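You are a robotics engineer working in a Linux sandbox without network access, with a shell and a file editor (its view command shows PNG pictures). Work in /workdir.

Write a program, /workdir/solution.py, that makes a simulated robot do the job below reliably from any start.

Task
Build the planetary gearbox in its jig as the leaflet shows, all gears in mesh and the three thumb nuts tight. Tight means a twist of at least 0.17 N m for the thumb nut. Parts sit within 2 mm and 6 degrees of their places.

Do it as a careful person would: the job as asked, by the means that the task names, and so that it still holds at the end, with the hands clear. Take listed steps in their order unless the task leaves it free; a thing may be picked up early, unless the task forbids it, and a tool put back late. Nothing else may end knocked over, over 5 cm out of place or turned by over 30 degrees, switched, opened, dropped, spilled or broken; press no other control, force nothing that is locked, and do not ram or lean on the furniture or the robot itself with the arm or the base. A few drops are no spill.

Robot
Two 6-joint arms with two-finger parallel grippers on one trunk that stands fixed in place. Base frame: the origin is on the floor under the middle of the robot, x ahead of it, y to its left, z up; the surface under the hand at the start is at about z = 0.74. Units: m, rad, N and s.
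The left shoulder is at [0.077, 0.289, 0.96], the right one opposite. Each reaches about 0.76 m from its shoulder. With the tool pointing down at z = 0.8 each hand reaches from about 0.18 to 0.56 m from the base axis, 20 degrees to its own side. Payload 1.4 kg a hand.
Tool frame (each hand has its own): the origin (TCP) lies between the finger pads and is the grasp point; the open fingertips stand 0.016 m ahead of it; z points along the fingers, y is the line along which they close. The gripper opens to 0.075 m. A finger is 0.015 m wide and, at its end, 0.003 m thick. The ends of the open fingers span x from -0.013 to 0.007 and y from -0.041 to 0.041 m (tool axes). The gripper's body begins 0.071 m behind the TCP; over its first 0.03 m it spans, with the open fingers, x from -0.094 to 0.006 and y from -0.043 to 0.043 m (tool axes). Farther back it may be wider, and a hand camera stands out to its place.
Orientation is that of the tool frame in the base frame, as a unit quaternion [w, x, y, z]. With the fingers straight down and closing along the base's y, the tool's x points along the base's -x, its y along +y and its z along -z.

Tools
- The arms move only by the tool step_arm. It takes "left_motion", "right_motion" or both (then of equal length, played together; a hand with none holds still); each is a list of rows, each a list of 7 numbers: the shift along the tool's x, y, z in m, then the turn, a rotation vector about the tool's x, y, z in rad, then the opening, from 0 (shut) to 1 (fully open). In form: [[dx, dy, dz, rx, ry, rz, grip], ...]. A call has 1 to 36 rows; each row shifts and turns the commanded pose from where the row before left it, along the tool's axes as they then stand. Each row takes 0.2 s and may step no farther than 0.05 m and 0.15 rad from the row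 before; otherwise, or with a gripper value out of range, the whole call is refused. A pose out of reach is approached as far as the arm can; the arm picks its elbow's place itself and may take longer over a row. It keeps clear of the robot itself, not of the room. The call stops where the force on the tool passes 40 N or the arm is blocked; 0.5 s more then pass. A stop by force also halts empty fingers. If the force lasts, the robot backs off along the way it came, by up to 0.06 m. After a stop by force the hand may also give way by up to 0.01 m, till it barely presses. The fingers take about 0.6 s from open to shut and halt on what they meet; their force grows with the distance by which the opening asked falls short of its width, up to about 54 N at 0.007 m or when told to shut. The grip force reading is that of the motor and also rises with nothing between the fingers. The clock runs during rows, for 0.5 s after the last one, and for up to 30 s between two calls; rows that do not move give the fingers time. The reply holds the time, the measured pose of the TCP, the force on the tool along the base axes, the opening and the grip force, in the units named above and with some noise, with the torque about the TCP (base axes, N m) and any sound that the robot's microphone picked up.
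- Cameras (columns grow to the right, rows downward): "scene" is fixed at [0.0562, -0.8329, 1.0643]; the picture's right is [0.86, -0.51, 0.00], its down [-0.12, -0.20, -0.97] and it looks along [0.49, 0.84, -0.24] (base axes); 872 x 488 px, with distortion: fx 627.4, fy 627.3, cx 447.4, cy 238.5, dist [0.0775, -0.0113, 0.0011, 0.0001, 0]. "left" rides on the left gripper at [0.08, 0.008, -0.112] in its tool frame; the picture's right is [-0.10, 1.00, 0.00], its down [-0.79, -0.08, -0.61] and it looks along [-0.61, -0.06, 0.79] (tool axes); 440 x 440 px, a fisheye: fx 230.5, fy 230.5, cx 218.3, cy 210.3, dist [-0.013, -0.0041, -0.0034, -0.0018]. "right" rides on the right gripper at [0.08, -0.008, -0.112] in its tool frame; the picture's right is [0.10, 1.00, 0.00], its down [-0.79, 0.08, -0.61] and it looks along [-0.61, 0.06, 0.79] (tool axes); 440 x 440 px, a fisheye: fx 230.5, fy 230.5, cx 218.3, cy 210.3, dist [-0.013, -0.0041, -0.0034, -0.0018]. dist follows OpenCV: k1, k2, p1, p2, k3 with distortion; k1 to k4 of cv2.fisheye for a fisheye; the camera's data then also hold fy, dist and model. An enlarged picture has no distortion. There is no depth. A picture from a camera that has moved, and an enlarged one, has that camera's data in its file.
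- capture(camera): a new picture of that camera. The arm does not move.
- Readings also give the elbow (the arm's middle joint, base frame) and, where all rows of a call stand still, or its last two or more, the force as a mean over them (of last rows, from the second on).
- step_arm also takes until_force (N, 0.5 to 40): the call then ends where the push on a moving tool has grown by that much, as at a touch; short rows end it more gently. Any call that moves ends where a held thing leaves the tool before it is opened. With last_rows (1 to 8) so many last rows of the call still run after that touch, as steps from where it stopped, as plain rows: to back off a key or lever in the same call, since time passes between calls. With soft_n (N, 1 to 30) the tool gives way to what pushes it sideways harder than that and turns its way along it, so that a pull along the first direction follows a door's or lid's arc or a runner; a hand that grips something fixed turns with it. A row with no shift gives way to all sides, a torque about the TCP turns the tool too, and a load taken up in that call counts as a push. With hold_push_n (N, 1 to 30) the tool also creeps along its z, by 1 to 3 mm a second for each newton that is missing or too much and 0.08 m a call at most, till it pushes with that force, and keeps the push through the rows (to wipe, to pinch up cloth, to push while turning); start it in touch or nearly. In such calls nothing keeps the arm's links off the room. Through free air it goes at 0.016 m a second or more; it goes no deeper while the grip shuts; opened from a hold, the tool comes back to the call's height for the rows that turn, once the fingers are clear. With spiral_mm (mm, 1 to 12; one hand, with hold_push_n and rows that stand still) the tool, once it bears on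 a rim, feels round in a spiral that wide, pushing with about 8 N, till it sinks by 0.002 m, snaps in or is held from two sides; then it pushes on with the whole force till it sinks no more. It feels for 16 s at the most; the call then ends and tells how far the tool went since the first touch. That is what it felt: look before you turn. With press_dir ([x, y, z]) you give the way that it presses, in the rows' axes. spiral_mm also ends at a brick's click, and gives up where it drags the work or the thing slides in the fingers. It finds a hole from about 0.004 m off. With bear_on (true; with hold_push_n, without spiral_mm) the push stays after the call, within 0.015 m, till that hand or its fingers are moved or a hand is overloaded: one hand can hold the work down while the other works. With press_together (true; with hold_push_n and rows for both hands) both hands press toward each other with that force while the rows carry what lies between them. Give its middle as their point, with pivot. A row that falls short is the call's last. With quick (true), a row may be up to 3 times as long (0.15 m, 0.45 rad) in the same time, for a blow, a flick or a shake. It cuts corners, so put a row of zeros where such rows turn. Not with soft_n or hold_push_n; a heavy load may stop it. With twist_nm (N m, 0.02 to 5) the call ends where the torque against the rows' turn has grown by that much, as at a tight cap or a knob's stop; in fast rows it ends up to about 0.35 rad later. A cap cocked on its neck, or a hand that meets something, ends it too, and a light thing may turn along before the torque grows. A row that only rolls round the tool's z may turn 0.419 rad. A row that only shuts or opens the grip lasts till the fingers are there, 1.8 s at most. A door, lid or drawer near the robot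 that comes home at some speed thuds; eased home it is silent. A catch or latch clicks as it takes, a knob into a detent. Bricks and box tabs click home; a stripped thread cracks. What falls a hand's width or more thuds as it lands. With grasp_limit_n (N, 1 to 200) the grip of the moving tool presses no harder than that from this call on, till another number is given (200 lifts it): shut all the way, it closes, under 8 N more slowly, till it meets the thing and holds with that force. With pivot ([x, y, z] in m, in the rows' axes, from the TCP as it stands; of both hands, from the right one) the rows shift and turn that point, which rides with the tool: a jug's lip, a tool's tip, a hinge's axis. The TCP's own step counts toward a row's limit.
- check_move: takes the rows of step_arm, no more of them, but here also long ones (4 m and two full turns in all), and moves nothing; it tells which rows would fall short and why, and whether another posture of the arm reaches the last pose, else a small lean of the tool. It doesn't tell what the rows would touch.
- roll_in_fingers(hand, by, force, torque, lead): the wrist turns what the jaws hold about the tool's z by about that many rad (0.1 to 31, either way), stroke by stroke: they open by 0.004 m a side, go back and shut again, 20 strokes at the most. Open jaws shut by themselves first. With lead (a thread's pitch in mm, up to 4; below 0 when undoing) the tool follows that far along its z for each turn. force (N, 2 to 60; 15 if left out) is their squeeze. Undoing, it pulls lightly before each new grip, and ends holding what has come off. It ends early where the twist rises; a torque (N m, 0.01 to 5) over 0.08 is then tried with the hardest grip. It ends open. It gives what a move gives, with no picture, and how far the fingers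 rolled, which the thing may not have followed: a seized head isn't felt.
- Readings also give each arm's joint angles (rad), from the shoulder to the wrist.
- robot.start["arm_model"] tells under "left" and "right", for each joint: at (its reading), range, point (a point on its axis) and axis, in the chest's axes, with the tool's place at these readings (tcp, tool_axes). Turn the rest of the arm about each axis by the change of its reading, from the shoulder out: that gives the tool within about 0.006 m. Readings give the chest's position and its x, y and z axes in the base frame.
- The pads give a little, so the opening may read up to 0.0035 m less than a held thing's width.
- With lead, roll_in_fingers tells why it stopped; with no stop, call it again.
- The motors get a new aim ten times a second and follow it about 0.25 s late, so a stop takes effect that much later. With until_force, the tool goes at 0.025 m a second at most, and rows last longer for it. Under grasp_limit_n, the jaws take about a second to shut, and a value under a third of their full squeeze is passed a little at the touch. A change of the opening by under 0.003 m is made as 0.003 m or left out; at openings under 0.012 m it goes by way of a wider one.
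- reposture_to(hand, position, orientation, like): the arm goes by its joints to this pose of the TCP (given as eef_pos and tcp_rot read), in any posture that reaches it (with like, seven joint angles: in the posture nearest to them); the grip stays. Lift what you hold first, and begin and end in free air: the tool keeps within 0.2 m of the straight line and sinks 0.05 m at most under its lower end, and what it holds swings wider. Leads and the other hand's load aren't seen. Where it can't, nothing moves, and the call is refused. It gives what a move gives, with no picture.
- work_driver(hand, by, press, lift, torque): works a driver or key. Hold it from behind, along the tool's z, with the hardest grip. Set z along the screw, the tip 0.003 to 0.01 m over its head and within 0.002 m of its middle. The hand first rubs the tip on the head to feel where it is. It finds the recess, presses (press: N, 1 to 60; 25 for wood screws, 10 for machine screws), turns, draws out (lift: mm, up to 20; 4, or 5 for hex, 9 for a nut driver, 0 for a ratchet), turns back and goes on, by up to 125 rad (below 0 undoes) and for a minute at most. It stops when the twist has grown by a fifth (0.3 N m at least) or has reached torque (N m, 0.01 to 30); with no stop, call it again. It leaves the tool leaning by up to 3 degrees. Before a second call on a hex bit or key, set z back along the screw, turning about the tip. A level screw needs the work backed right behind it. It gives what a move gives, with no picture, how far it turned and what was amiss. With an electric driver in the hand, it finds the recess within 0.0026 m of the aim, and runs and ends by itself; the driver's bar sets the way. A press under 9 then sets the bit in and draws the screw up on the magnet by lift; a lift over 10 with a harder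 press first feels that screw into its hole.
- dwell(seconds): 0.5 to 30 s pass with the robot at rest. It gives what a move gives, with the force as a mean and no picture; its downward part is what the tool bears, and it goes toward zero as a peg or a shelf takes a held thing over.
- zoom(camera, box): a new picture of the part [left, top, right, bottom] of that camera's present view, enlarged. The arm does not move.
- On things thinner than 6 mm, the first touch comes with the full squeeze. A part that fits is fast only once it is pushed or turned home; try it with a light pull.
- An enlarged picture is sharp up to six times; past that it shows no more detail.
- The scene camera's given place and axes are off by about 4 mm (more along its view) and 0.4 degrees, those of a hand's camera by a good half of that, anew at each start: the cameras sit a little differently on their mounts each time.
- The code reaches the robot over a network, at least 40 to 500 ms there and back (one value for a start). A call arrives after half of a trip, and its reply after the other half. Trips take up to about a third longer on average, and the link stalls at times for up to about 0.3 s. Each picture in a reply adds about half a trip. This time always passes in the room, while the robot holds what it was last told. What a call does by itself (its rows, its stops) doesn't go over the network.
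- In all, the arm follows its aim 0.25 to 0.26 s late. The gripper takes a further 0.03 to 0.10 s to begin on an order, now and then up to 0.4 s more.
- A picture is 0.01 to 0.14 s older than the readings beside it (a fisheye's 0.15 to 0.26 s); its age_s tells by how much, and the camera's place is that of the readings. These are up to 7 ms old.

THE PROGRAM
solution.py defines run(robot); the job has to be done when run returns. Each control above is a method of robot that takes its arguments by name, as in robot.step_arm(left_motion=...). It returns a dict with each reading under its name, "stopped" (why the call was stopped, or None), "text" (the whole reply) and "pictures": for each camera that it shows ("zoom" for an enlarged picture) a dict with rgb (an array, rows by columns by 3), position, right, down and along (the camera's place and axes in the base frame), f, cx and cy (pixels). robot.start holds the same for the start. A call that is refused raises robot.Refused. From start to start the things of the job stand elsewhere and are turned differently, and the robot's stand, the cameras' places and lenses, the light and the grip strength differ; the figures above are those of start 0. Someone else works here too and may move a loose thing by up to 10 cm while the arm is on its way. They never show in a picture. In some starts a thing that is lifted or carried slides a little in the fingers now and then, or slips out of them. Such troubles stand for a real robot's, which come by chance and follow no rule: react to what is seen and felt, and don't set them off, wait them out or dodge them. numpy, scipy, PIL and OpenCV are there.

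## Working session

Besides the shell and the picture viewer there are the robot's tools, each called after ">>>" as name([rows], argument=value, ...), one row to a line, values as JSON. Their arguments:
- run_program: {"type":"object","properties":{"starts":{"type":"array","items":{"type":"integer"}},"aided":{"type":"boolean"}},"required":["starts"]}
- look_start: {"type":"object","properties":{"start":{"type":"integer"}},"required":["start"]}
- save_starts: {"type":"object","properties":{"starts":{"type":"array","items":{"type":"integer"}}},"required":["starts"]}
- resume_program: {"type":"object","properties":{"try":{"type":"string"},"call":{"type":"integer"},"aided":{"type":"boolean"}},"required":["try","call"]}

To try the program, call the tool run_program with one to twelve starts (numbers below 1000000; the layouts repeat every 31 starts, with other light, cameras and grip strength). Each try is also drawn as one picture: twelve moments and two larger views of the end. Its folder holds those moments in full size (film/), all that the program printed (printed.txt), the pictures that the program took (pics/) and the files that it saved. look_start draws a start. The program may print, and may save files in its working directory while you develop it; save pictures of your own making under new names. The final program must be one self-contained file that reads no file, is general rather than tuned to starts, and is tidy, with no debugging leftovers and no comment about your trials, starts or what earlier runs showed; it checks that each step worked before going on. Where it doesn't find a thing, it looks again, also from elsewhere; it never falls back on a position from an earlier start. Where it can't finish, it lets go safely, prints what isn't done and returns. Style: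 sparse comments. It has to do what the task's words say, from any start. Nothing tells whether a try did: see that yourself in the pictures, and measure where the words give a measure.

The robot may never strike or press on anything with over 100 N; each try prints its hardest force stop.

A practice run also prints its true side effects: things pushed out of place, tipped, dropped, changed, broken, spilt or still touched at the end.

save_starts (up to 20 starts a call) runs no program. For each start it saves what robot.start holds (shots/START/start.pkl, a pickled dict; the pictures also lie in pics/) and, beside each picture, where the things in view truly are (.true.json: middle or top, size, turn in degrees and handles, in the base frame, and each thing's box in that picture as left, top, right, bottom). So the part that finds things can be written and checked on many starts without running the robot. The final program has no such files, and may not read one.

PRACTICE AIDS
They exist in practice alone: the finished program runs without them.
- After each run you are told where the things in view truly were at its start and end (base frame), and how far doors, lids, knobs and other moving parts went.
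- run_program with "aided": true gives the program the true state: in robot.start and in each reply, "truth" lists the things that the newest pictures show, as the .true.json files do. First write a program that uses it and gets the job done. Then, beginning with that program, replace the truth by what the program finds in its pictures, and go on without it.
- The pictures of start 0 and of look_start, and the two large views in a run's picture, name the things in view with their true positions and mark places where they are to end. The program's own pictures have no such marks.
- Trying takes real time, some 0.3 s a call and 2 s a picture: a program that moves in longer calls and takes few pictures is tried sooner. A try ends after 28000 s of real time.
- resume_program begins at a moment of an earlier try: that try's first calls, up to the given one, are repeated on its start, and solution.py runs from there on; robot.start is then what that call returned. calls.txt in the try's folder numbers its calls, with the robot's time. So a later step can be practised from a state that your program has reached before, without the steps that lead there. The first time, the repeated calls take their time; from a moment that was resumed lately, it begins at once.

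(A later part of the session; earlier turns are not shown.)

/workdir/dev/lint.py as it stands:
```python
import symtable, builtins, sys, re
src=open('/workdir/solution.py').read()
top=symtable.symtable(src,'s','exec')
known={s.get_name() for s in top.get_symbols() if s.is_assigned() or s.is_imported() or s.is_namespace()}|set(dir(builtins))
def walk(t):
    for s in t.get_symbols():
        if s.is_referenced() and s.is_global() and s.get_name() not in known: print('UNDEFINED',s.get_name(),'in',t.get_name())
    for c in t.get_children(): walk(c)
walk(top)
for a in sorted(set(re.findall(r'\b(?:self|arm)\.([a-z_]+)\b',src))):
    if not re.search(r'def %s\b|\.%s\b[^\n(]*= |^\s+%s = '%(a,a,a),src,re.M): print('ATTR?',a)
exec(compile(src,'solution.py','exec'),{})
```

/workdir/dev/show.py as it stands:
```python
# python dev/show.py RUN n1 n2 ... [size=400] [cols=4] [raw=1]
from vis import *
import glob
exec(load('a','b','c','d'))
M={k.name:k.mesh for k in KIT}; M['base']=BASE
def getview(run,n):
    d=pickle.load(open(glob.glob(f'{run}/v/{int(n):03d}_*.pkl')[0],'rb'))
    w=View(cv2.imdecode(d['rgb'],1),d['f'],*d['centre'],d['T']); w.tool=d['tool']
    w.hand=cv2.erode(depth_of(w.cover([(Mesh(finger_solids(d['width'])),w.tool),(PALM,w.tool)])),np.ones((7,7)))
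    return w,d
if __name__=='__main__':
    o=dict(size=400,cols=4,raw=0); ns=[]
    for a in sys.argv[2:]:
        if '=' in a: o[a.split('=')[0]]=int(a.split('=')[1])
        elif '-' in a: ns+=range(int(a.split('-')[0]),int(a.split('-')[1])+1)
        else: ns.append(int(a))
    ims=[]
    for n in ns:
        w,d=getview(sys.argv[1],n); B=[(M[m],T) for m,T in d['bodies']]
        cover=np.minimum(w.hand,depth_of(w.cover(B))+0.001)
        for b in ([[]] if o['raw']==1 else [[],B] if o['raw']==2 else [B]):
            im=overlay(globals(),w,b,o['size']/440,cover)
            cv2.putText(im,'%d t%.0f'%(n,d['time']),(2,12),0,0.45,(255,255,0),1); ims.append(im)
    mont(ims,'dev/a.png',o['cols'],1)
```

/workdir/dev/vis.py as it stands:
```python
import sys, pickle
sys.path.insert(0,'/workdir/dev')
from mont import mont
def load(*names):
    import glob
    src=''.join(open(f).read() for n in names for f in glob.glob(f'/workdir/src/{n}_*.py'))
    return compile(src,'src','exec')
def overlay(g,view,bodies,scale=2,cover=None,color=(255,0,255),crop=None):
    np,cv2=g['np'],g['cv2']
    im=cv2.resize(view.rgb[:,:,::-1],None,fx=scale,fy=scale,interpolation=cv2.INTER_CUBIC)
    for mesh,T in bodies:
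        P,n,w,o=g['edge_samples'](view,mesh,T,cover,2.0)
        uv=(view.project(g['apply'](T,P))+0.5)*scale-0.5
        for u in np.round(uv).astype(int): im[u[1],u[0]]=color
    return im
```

```bash
cd /workdir; cut -c1-170 runs/036_start253/trace.txt | sed -E 's/^\[ *([0-9]+\.[0-9]) #([0-9]+) r([0-9]+)\]/\1/' | grep -v " jig v\| ranged" | head -60; python dev/show.py runs/036_start253 3-12 size=360 cols=5
```

```text
589.4 review v3 middle c [0.0 0.0 20.7 81.0] input su [0.0 0.0 25.1 0.0]
589.4 sun v6 edge 0.12 n 957 [-0.4 -0.6 0.7 -0.4 -0.5 -0.9]
589.4 identify v7 planet OK edge 0.61 col 0.70 n 844 tilt 2 [-27.0 -9.0 32.2] low 803.6
589.4 PLACED planet [-3.7 -0.4 0.3 1.1 1.1 -11.1]
589.4 === STEP 10 planet
589.4 PICK planet left lean 19 in part 42 tilt 57 w 26.50 slack 1.01
600.1 identify v9 planet no edge 0.10 col 0.00 n 574 tilt 76 [-126.1 353.6 -28.4] low 735.4
600.1  NOT PICKED width 56.6
600.1 TROUBLE the planet is not where it was thought to be
600.1 SURVEY ['planet']
603.5 identify v10 planet OK edge 0.65 col 0.92 n 365 tilt 1 [-71.1 260.4 -18.0] low 753.6
603.5 scan v11 [-123.4 362.4 -17.9]
603.5 lacking []
603.5 PICK planet left lean 34 in part 35 tilt 1 w 26.50 slack 0.90
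610.4 identify v12 planet OK edge 0.60 col 0.67 n 811 tilt 1 [-68.2 257.8 -21.4] low 750.3
615.3  lower [1.0 -0.2 17.6 0.0 0.1 0.4] -> [-0.3 -0.3 -0.6 -0.1 0.2 0.3] F [-1.1 0.1 0.9]
616.6  picked width 25.5 [0.5 -1.9 -0.3 -0.2 -0.1 0.1] [0.6 0.6 1.5]
616.6  goal [18.1 -15.7 25.3 -97.0] drop 0.00 lean 35 slack 0.48
616.6     TRUE input sun gear [1.7 -18.4 46.3] yaw -163 tilt 37
616.6     TRUE planet gear [24.4 -30.1 49.3] yaw -9 tilt 1
616.6     TRUE planet gear [-17.3 -19.8 32.3] yaw -162 tilt 7
621.5 held v16 planet edge 0.39 width 25.5 change [-0.9 -1.0 1.6 -0.3 -0.0 -0.1]
621.5 review v17 middle c [0.0 0.0 20.7 84.0] input su [0.0 0.0 25.1 0.0] planet [-25.2 -11.2 25.3 55.9]
621.5  goal [19.4 -14.1 25.3 -117.0] drop 0.00 lean 35 slack 0.47
628.9 held v21 planet edge 0.56 width 25.5 change [-0.2 0.0 0.2 -0.0 -0.1 -0.0]
628.9 review v22 middle c [0.0 0.0 20.7 79.0] input su [0.0 0.0 25.1 0.0] planet [-26.1 -9.0 25.3 45.9]
628.9  goal [18.1 -15.7 25.3 -97.0] drop 0.00 lean 35 slack 0.49
635.0 held v26 planet edge 0.50 width 25.5 change [0.0 -0.0 0.0 0.1 0.0 0.0]
635.0 review v27 middle c [0.0 0.0 20.7 79.0] input su [0.0 0.0 25.1 0.0] planet [-26.1 -9.0 25.3 45.9]
635.0  goal [18.1 -15.7 25.3 -97.0] drop 0.00 lean 35 slack 0.50
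638.9     TRUE middle carrier [5.7 -7.2 35.7] yaw -19 tilt 31
639.8     TRUE planet gear [-19.6 -19.6 32.7] yaw -157 tilt 11
640.6     TRUE middle carrier [5.7 -8.2 33.7] yaw -21 tilt 18
640.6     TRUE input sun gear [-0.6 -19.1 45.7] yaw -172 tilt 39
640.6     TRUE planet gear [-19.5 -17.5 28.7] yaw -163 tilt 16
643.3  approach [1.1 -0.6 4.6 -0.3 -0.0 0.3] calls 6
643.3     TRUE middle carrier [7.7 -9.2 34.7] yaw -24 tilt 22
643.3     TRUE input sun gear [1.4 -19.1 46.7] yaw 173 tilt 38
643.3     TRUE planet gear [28.3 -26.8 40.6] yaw -8 tilt 1
643.3     TRUE planet gear [-18.5 -16.6 31.7] yaw -147 tilt 22
644.5     TRUE planet gear [-18.5 -15.6 33.7] yaw -146 tilt 24
645.4     TRUE planet gear [-17.5 -14.6 32.7] yaw -150 tilt 28
646.2  lower [1.1 -0.6 15.6 -0.3 -0.0 0.3] -> [3.1 -1.6 0.2 -0.6 -0.6 0.5] F [-0.3 0.4 0.0]
646.2     TRUE planet gear [-16.1 -11.9 32.6] yaw -152 tilt 27
646.2  NOT CREDIBLE 0.27 n 264
646.2 held v30 planet edge 0.11 width 25.5 change [0.0 0.0 0.0 0.0 0.0 0.0]
646.2  on course [4.2 -1.0 2.2 -0.7 -0.7 0.5]
646.2     TRUE middle carrier [10.0 -9.5 38.7] yaw -35 tilt 29
649.2     TRUE output carrier [5.1 -4.4 3.6] yaw 38 tilt 3
649.2     TRUE middle sun gear [9.0 -9.5 23.7] yaw 101 tilt 3
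649.2     TRUE planet gear [33.1 -6.1 16.7] yaw -126 tilt 3
649.2     TRUE planet gear [-0.5 -31.3 14.6] yaw -156 tilt 3
649.2     TRUE planet gear [31.5 -27.1 35.7] yaw -8 tilt 1
649.2     TRUE planet gear [-17.1 -12.9 34.6] yaw -154 tilt 27
649.2     TRUE planet gear [-5.6 8.9 16.6] yaw -38 tilt 3
650.9  lower [4.0 -0.7 3.9 -0.6 -0.7 0.5] -> [3.8 -2.5 1.8 -0.6 -1.0 0.4] F [1.4 -0.2 2.6]
650.9     TRUE input sun gear [4.7 -17.4 48.6] yaw 164 tilt 32
654.8  WIGGLE 2.50 [3.4 -1.8 0.5 -0.8 -1.7 1.4] F [5.3 -3.6 1.9]
654.8     TRUE output carrier [5.1 -4.4 2.6] yaw 37 tilt 0
654.8     TRUE middle carrier [9.0 -8.5 37.7] yaw -38 tilt 26
```

View /workdir/dev/a.png

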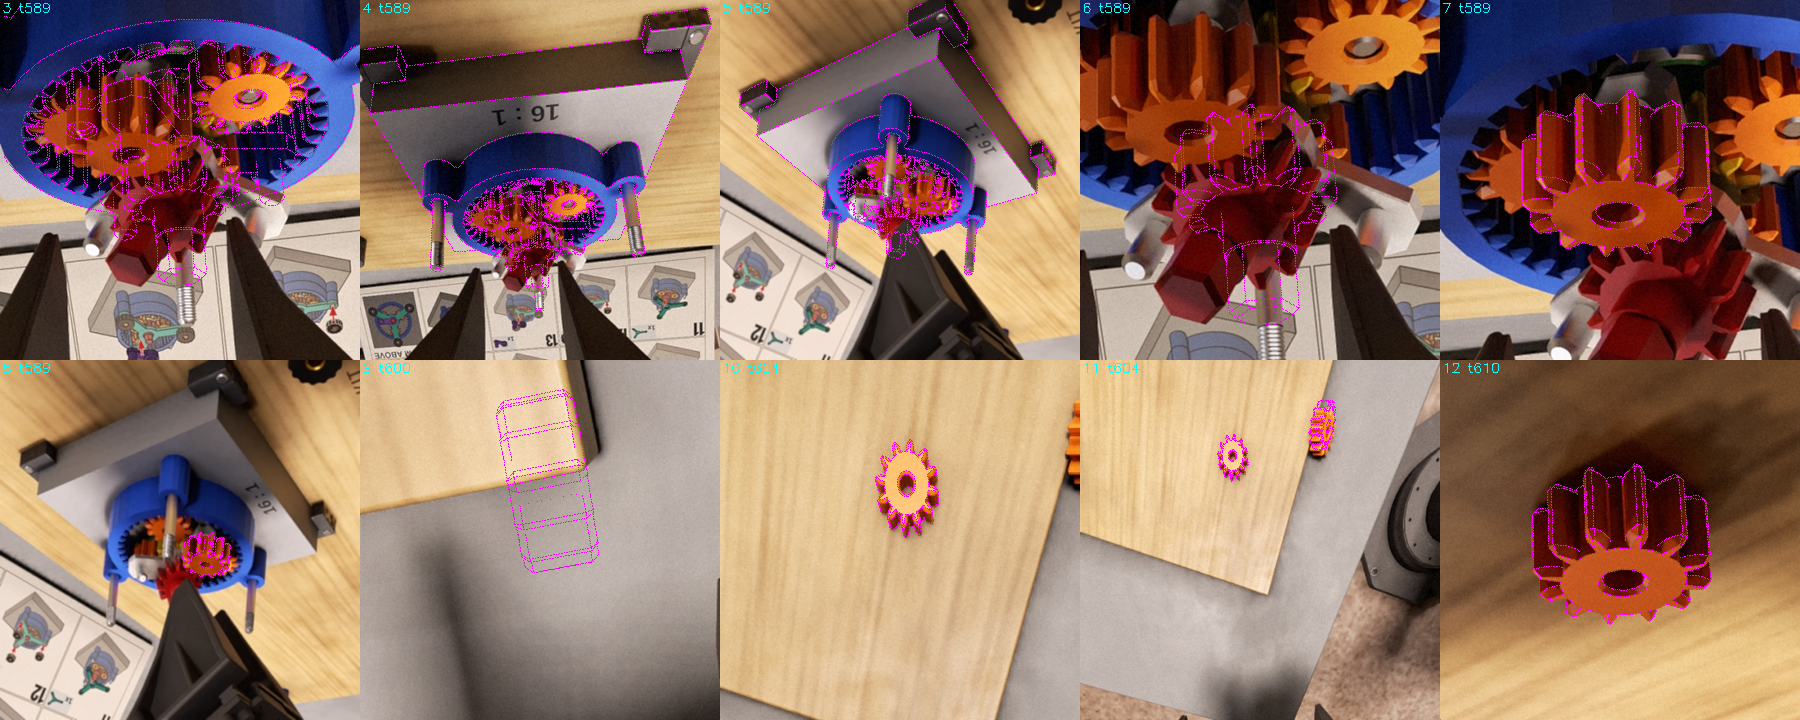

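```bash
cd /workdir; ls; wc -l src/*.py; cat dev/build.sh
```

```text
dev
mock
pics
runs
shots
solution.py
src
src_016
src_019
src_022
src_023
src_027
src_029
src_030
src_031
src_032
start0
   118 src/a_geom.py
    96 src/b_mesh.py
   167 src/c_parts.py
   230 src/d_view.py
   128 src/dd_find.py
   254 src/e_arm.py
   107 src/f_space.py
   244 src/g_bench.py
   110 src/h_scout.py
   239 src/i_handle.py
   387 src/j_build.py
   193 src/k_nuts.py
  2273 total
#!/bin/bash
cd /workdir; cat $(LC_ALL=C ls src/*.py) "$@" > solution.py; python dev/lint.py
```

```bash
cd /workdir; cat src/j_build.py
```

```text
# ---------------------------------------------------------------- putting parts in

class Step:
    """A part to put in: its height in the jig, and from there up: its first fit, its free height, its longest fall."""

    def __init__(self, kind, height, entry, drop, free=None, turn=0):
        self.kind, self.height, self.entry, self.drop = kind, height * MM, entry * MM, drop * MM
        self.hover, self.turn = ((free or entry) + 9) * MM, turn * DEG


STEPS = ([Step(BEARING, -6, 6, 3.5), Step(OUTPUT_CARRIER, 2, 20, 8), Step(MIDDLE_SUN, 7.3, 9.5, 4)]
         + [Step(PLANET, 7.25, 13, 6.5)] * 3
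         + [Step(RING, 0, 54, 11), Step(MIDDLE_CARRIER, 20.7, 4.6, 1, free=14.6), Step(INPUT_SUN, 25.1, 10.2, 4)]
         + [Step(PLANET, 25.3, 12.8, 6.5)] * 3
         + [Step(RING, 19.3, 34.7, 8.5), Step(SPIDER, 39.1, 18, 4)]
         + [Step(NUT, 50.9, 3.1, 0, turn=-30)] * 3
         + [Step(CRANK, 46.5, 10.6, 3)])
CARRIERS, SUNS = (OUTPUT_CARRIER, MIDDLE_CARRIER), (MIDDLE_SUN, INPUT_SUN)
TOOTH = 30 * DEG
DIRECT = 14      # the highest cost at which a part is put in without a regrasp
# The radius and height in mm at which a part can be pressed home.
PRESS_AT = {BEARING: (10.5, 8), OUTPUT_CARRIER: (9, 4.45), MIDDLE_SUN: (0, 28), RING: (41.5, 19.3),
            INPUT_SUN: (0, 32), SPIDER: (11, 5.5), CRANK: (8.5, 10)}


def in_place(kind, T, goal, below, above, tilt=4.5 * DEG, swing=6 * MM):
    """Whether a part at T is at its goal; a planet may have swung round with its carrier."""
    off = between(goal, nearest_twin(kind, T, goal))
    return norm(off[:2]) < (swing if kind is PLANET else 2.5 * MM) and -below < off[2] < above and norm(off[3:5]) < tilt


def entered(step, T, goal, tilt):
    return in_place(step.kind, T, goal, 6 * MM, step.entry - 2.5 * MM, tilt)


def azimuth_of(T):
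    return np.arctan2(T[1, 3], T[0, 3])


def carried_round(part, angle):
    """The pose of a carrier or a planet once the carrier has turned and the sun has not."""
    return spin(angle) @ part.T @ spin(angle * (part.kind is PLANET))


def on_stud(T, goal):
    """A nut that may have taken the thread; lifting it would lift the gearbox."""
    off = apply(T, NUT.mesh.middle) - apply(goal, NUT.mesh.middle)
    return norm(off[:2]) < 5 * MM and -12 * MM < off[2] < 6 * MM and tilt_of(T) < 25 * DEG


class Builder(Handler):
    def __init__(self, robot):
        super().__init__(robot)
        self.misplaced, self.upset = [], False

    def latest(self, kinds):
        return [p for p in self.built if p.kind in kinds][-1]

    def stage(self):
        """The topmost carrier, and its sun and planets so far, as three lists."""
        firsts = [k for k, p in enumerate(self.built) if p.kind in CARRIERS]
        parts = self.built[firsts[-1]:] if firsts else []
        return [[p for p in parts if p.kind in kinds] for kinds in (CARRIERS, SUNS, [PLANET])]

    def turn_stage(self, angle):
        carrier, _, planets = self.stage()
        for part in carrier + planets:
            part.T = carried_round(part, angle)

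    def goals(self, step):
        """All poses in the jig's axes at which the step's part belongs, with its teeth ready to mesh."""
        kind, places = step.kind, [(np.zeros(2), 0.0)]
        if kind is OUTPUT_CARRIER:
            places = [(np.zeros(2), a * DEG) for a in range(0, 120, 10)]
        elif kind in SUNS:
            carrier = self.latest(CARRIERS)
            places = [(carrier.T[:2, 3] / 2, 4 * yaw_of(carrier.T) + a) for a in (0, TOOTH)]
        elif kind is MIDDLE_CARRIER:
            sun = self.latest(SUNS)
            places = [(sun.T[:2, 3] / 2, yaw_of(sun.T) + a * DEG) for a in (0, 60)]
        elif kind is CRANK:
            places = [(np.zeros(2), yaw_of(self.latest(SUNS).T) + a * DEG) for a in range(30, 390, 60)]
        elif kind is NUT:
            places = [(polar(STUD_CIRCLE * MM, a), 0.0) for a in THIRDS]
        elif kind is PLANET:
            carrier, sun = self.latest(CARRIERS), self.latest(SUNS)
            places = [(carrier.T[:2, 3] / 2 + polar(PIN_CIRCLE * MM, a), 2 * a - yaw_of(sun.T) + TOOTH / 2)
                      for a in yaw_of(carrier.T) + THIRDS]
        poses = [pose(about(EZ, a), (*at, step.height)) for at, a in places]
        poses = [T for T in poses if not any(p.kind is kind and norm(p.T[:3, 3] - T[:3, 3]) < 0.012 for p in self.built)]
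        return (np.array(poses)[:, None] @ kind.turns).reshape(-1, 4, 4)

    def place_costs(self, arm, step, goals, holds, widths, relief, spare=0.0):
        """For each goal and hold: the cost of letting go there, and how far above it the hand has to stop."""
        cost, drop = np.zeros((2, len(goals), len(holds)))
        for turn in {0, step.turn}:
            Ts = (self.jig @ goals @ spin(turn))[:, None] @ holds
            cost = np.maximum(cost, 1.5 * posture_cost(arm, Ts) + ((lean_of(Ts) / DEG - 50).clip(0) / 4) ** 2)
            ok = np.isfinite(cost)
            room = relief.hand_clearance(Ts[ok], np.broadcast_to(widths, ok.shape)[ok] + RELEASE_GAP)
            drop[ok] = np.maximum(drop[ok], 0.3 * MM - room)
        return cost + np.where(drop <= step.drop + spare, drop / (2.5 * MM), np.inf), drop

    def placing(self, step):
        """For each arm and each way to hold the step's part: the cost of putting it in like that."""
        grasps, relief, goals = grasps_of(step.kind), self.relief(), self.goals(step)
        costs = np.full((2, len(grasps.T)), np.inf)
        for arm, cost in zip(self.arms, costs):
            holds, widths = grasps.T[grasps.lifts_off], grasps.width[grasps.lifts_off]
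            cost[grasps.lifts_off] = self.place_costs(arm, step, goals, holds, widths, relief)[0].min(0)
        return costs

    def choose(self, arm, step, stay=0.0):
        """The goal to take with the part as it is held, and the height above it at which to let go."""
        goals, hold = self.goals(step), inv(arm.in_hand)
        goals = np.concatenate([goals, goals @ step.kind.over]) if step.kind.flips else goals
        cost, drop = self.place_costs(arm, step, goals, hold[None], arm.width + 1.5 * MM, self.relief(), 1.5 * MM)
        k = np.argmin(cost[:, 0] + stay * norm(between(self.jig @ goals @ hold, arm.pose) * (40, 40, 0, 3, 3, 3)))
        if np.isinf(cost[k, 0]):
            raise Trouble('the %s cannot be put in as it is held' % step.kind.name)
        return goals[k], drop[k, 0]

    # seeing how things stand in the jig

    def refit(self, arm, views, part, turns):
        """Corrects a built part's pose, and tells how far it has turned."""
        covers, before = [self.hidden(view, arm, [part], base=True) for view in views], part.T
        fits = [fit(views, part.mesh, self.jig @ part.T @ spin(a * DEG), leeway(1, 0.5, 10, 0.15), (10, 6, 3), covers) for a in turns]
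        best = max(fits, key=lambda f: f.score)
        if best.score > 0.33 and best.count > 30:
            part.T = levelled(inv(self.jig) @ best.T, before[2, 3])
        return wrap(yaw_of(part.T) - yaw_of(before))

    def review(self, arm, side):
        """Sees how the parts of the top stage are turned."""
        carrier, sun, planets = self.stage()
        if not carrier:
            return
        views = [arm.look(apply(self.jig @ carrier[0].T, EZ * 0.013), 0.043)] + [side] * bool(side)
        for part in sun:
            turn = self.refit(arm, views, part, range(-20, 31, 10))
            for planet in planets:
                planet.T = planet.T @ spin(-turn)
        if self.built[-1].kind in (SPIDER, NUT):
            return
        covers = [self.hidden(view, arm, carrier + planets, base=True) for view in views]

        def score(angle):
            return np.mean([fit(views, p.mesh, self.jig @ carried_round(p, angle), leeway(1, 0.3, 3), (6, 3), covers).score
                            for p in (carrier + planets)[-3:]])

        if score(0) < 0.32:
            self.turn_stage(max(np.arange(-60, 60, 5) * DEG, key=score))
        for part in planets:
            self.refit(arm, views, part, (-8, 0, 8))
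        if planets:
            slip = [wrap(azimuth_of(p.T) - yaw_of(carrier[0].T), THIRDS[1]) for p in planets]
            carrier[0].T = carrier[0].T @ spin(np.mean(slip))
        self.refit(arm, views, carrier[0], (0,) if planets else (-6, 0, 6))

    def lifted_sun(self, arm, side):
        """The top sun's pose if its carrier has tilted and levered it up, else None."""
        sun = self.latest(SUNS)
        views = [arm.look(apply(self.jig, sun.middle), 0.03)] + [side] * bool(side)
        covers = [self.hidden(view, arm, [sun], base=True) for view in views]
        starts = [raised(self.jig @ sun.T, h * MM) @ spin(a * DEG) for h in (0, 3, 6) for a in range(-20, 31, 10)]
        best = max((fit(views, sun.mesh, T, leeway(1.5, 4, 10, 2), (9, 5, 3), covers) for T in starts), key=lambda f: f.score)
        T = inv(self.jig) @ best.T
        return T if best.score > 0.3 and T[2, 3] > sun.T[2, 3] + 2 * MM else None

    def base_pose(self, arm, view):
        """The pose of the base, which may be tilted in the jig."""
        cover, maps, level = self.hidden(view, arm), edge_maps(view, 2.5), levelled(self.jig, PLATE)
        tipped = [moved(level, np.r_[0, 0, 4.5 * MM, polar(4 * DEG, a * DEG), 0]) for a in range(0, 360, 45)]
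        fits = [fit([view], BARE_BASE, T, leeway(4, 2, 1.5, 3), (10, 6, 3), [cover])
                for start in [level] + tipped for _, T in slides(view, BARE_BASE, start, maps, 24, 3, cover, 1)]
        return max((f for f in fits if f.score > 0.4), key=lambda f: f.score - 0.5 * tilt_of(f.T), default=Fit(level)).T

    def confirm(self, arm, step, part, goal):
        """Sees whether a part that was let go of sits in its place."""
        kind, views = part.kind, []
        for _ in range(3):
            if views:
                arm, _ = self.view_of(apply(self.jig @ goal, kind.mesh.middle), 0.17 + kind.mesh.radius, 0.06, views)
            side, middle = self.observe(arm), apply(self.jig @ goal, kind.mesh.middle)
            views.append(arm.look(middle, kind.mesh.radius * 1.25 + 0.008))
            sun = self.lifted_sun(arm, side) if kind is PLANET and len(views) < 3 else None
            if sun is not None:
                self.press_home(self.latest(SUNS).kind, sun)
                continue
            starts = [raised(self.jig @ goal, h * MM) for h in (0, 3.5, 7, 12)]
            found = self.identify(arm, views[-1], kind, middle, kind.mesh.radius * 0.4 + 0.004, starts)
            if found:
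                part.T = self.placed(arm, views[-1], side, part, found.T)
                T = nearest_twin(kind, inv(self.jig) @ part.T, goal)
                if on_stud(T, goal) if kind is NUT else in_place(kind, T, goal, 5 * MM, 2 * MM, swing=11 * MM):
                    if kind is PLANET and norm((T - goal)[:2, 3]) > 3 * MM:
                        self.turn_stage(wrap(azimuth_of(T) - azimuth_of(goal)))
                    part.T = levelled(goal if kind is NUT else T, step.height)
                    self.built.append(part)
                    self.upset = False
                    return True
                if len(views) > 1:
                    self.loose.append(part)
                    self.misplaced.append(part)
                    return False
        self.lose(part, middle)

    # the moves

    def wiggle(self, arm, part_at, radius):
        """Presses lightly and feels round for the way in."""
        large, phase = arm.load.mesh.radius > 0.05, np.arange(1, 17) * np.pi / 4
        size = np.interp(np.arange(1, 17), (0, 2, 13, 16), (0, 1, 1, 0))
        swing = size * np.sin(phase * 0.8) * (1.2 if large else 8) * DEG
        steps = np.c_[polar(size * radius, phase), np.zeros((16, 3)), swing]
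        steps[:, :3] += pressing(arm.pose) * (3.5 if large else 5) * MM
        arm.play(arm.forward(arm.joints_for(moved(part_at, steps) @ inv(arm.in_hand))))

    def seat(self, arm, target, radius):
        """Brings the load down to a pose; False if it will not go."""
        T, before = target @ inv(arm.in_hand), np.inf
        for _ in range(4):
            height = arm.lower(T)
            if height < 1.6 * MM or height > before - 1.5 * MM or arm.width < EMPTY:
                break
            self.wiggle(arm, raised(target, height), radius)
            before = height
        return height < 1.6 * MM and arm.width > EMPTY

    def on_course(self, arm, target):
        """Sees whether the load has come along to a pose, and has not been pushed round in the fingers."""
        self.check_load(arm, self.observe(arm))
        limits = (4.5 * MM, 12 * DEG) if arm.load.kind is NUT else (2.8 * MM,)
        return in_place(arm.load.kind, inv(self.jig) @ arm.pose @ arm.in_hand, target, 6 * MM, *limits)

    def wedged(self, arm, step, goal):
        """Whether the load has gone in askew, so that lifting it would drag along what it sits on."""
        T = inv(self.jig) @ arm.pose @ arm.in_hand
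        return entered(step, T, goal, 20 * DEG) and not entered(step, T, goal, 4.5 * DEG)

    def press_home(self, kind, T):
        radius, height = PRESS_AT[kind]
        self.push(apply(T, np.c_[circle(radius, 24 if radius else 1), np.full(24 if radius else 1, height)] * MM))

    def level_base(self):
        """Sees whether the base has been tipped up onto a block of the jig, and if so pushes it back."""
        views = []
        for _ in range(4):
            arm, view = self.view_of(apply(self.jig, EZ * 0.012), 0.27, 0.1, views)
            views.append(view)
            T = self.base_pose(arm, view)
            if tilt_of(T) < 2.5 * DEG:
                return
            self.push(apply(inv(self.jig) @ T, np.c_[circle(70, 4, phase=45 * DEG), np.zeros(4)] * MM), unit(T[:3, 2] * (1, 1, 0)) * 8 * MM)

    def start_thread(self, arm, axis, least):
        """Turns the load onto its stud as far as the arm can go."""
        turns = np.linspace(least, -130 * DEG, 11)
        Ts = swivelled(arm.goal, axis, turns)
        ok = np.isfinite(posture_cost(arm, Ts)) & (self.relief().hand_clearance(Ts, arm.width + 2 * RELEASE_GAP) > 1 * MM)
        ok &= ~arm.stretched(Ts) & [self.leaves_room(arm, T) for T in Ts]
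        arm.press(5 * MM)
        arm.orbit(axis, turns[np.cumprod(ok[1:]).sum()], twist_nm=TWIST_STOP)

    def insert(self, arm, step):
        part = arm.load
        goal, drop = self.choose(arm, step)

        def tool(height):
            return raised(self.jig @ goal @ inv(arm.in_hand), height)

        self.travel(arm, tool(step.hover))
        self.upset = True
        for radius in np.array([1.5, 2, 2.5, 3, 3.5]) * MM:
            side = self.observe(arm)
            if not self.in_sight:
                raise Trouble('the gearbox does not show in its jig')
            self.check_load(arm, side)
            self.review(arm, side)
            goal, drop = self.choose(arm, step, 1.0)
            if norm(between(tool(step.hover), arm.pose) / leeway(12, 8, 12)) > 1:
                self.travel(arm, tool(step.hover))
                continue
            inward = shift(*-0.7 * MM * arm.pose[:3, 2] * (1, 1, 0))
            halfway, hover = raised(goal, max(drop, step.entry - 0.011)), tool(step.hover)[2, 3]
            arm.approach(inward @ tool(step.entry))
            self.seat(arm, inward @ self.jig @ halfway, radius)
            down = self.on_course(arm, halfway) and (self.seat(arm, raised(self.jig @ goal, drop), radius) or step.turn)
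            if down and step.turn:
                self.start_thread(arm, (self.jig @ goal)[:3, 3], step.turn)
            if down or self.wedged(arm, step, goal):
                self.release(arm)
                return self.confirm(arm, step, part, step.kind.upward(goal))
            arm.line(raised(arm.goal, hover - arm.goal[2, 3]), 0.01)
        raise Trouble('the %s does not go in' % part.kind.name)

    def mesh_error(self):
        """How far the top planets are turned from where the ring's teeth want them."""
        planets = self.stage()[2]
        middle = np.mean([p.T[:2, 3] for p in planets], 0)
        errors = [yaw_of(p.T) + 2 * np.arctan2(*(p.T[:2, 3] - middle)[::-1]) - TOOTH / 2 for p in planets]
        return np.angle(np.exp(12j * np.array(errors)).sum()) / 12

    def time_gears(self):
        """Turns the sun until the planets are ready for the ring."""
        for turns in range(8):
            arm, _ = self.view_of(apply(self.jig, EZ * 0.025), 0.2, 0.06)
            self.review(arm, self.observe(arm))
            error = self.mesh_error()
            if abs(error) < (6 + turns / 2) * DEG:
                return
            sun = self.jig @ self.latest(SUNS).T
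            holds = pose(pointing(np.arange(0, 360, 30)[:, None] * DEG, np.arange(0, 50, 7) * DEG)).reshape(-1, 4, 4)
            Ts = sun @ shift(z=0.025) @ holds @ shift(z=-0.011)
            costs = [posture_cost(a, Ts) + posture_cost(a, moved(Ts, np.r_[np.zeros(5), error])) for a in self.arms]
            which, k = np.unravel_index(np.argmin(costs), np.shape(costs))
            arm = self.arms[which]
            arm.opening = 0.03
            self.travel(arm, raised(Ts[k], 0.015))
            arm.line(Ts[k], 0.006)
            arm.settle(Ts[k], 1 * MM, 2 * MM)
            arm.grip(0, 12)
            arm.orbit(sun[:3, 3], error, turn=0.04)
            arm.grip(0.03, wait=False)
            arm.line(raised(arm.goal, 0.03))

    def attempt(self, step, limit):
        """One try at a step, from whatever state the last one left; True once the part is in."""
        kind, placing = step.kind, self.placing(step)

        def bother(part):
            if part.kind is not kind or self.best_grasp(part, placing)[0] < limit:
                return 0
            return limit + min(self.righting(part)[0], 50)

        for arm in self.arms:
            if arm.load:
                self.set_down(arm, bother)
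        if self.upset:
            self.upset = False
            self.level_base()
        self.regain_jig()
        if self.mislaid:
            (lost, where), self.mislaid = self.mislaid, None
            self.survey(lost, where)
        if not any(p.kind is kind for p in self.loose):
            self.survey([kind])
        parts = [p for p in self.loose if p.kind is kind]
        if not parts:
            raise Trouble('the %s is not to be found' % kind.name)
        for part, goal in itertools.product(parts, self.goals(step)):
            T, failures = inv(self.jig) @ part.T, self.misplaced.count(part)
            stuck = 0 < failures < 3 and kind in PRESS_AT and entered(step, T, goal, 20 * DEG)
            if stuck or not failures and alike(kind, T, goal, 0.012, 25 * DEG):
                if stuck:
                    self.press_home(kind, T)
                self.loose.remove(part)
                return self.confirm(self.view_of(part.middle, 0.17 + kind.mesh.radius, 0.06)[0], step, part, goal)
        strays = [p for p in parts if norm((p.T - self.jig)[:2, 3]) < kind.mesh.radius + 0.04]
        if kind is RING and not strays:
            self.time_gears()
        parts, placing = strays or parts, self.placing(step)
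        cost, arm, *how = min((self.best_grasp(part, placing) for part in parts), key=lambda o: o[0])
        if cost >= limit and self.rearrange(parts, self.righting, bother):
            return False
        if np.isfinite(cost):
            return self.pick(arm, *how) and self.insert(arm, step)
        beside = [p for p in self.loose if p not in parts and norm(p.middle - parts[0].middle) < p.mesh.radius + 0.045]
        if beside and self.rearrange(beside, self.righting):
            return False
        if self.daring < 3 * MM or not self.rearrange(parts, self.clutch, bother):
            self.daring = min(self.daring + 2 * MM, 8 * MM)
            self.lose(parts[0], parts[0].middle)
        return False

    def put_in(self, step):
        reason, self.laid_down = 'the %s cannot be got hold of the right way' % step.kind.name, []
        for tries in range(20):
            try:
                if self.attempt(step, DIRECT + tries):
                    return
            except (Trouble, ValueError) as trouble:
                reason = str(trouble)
        raise Defeat(reason)
```

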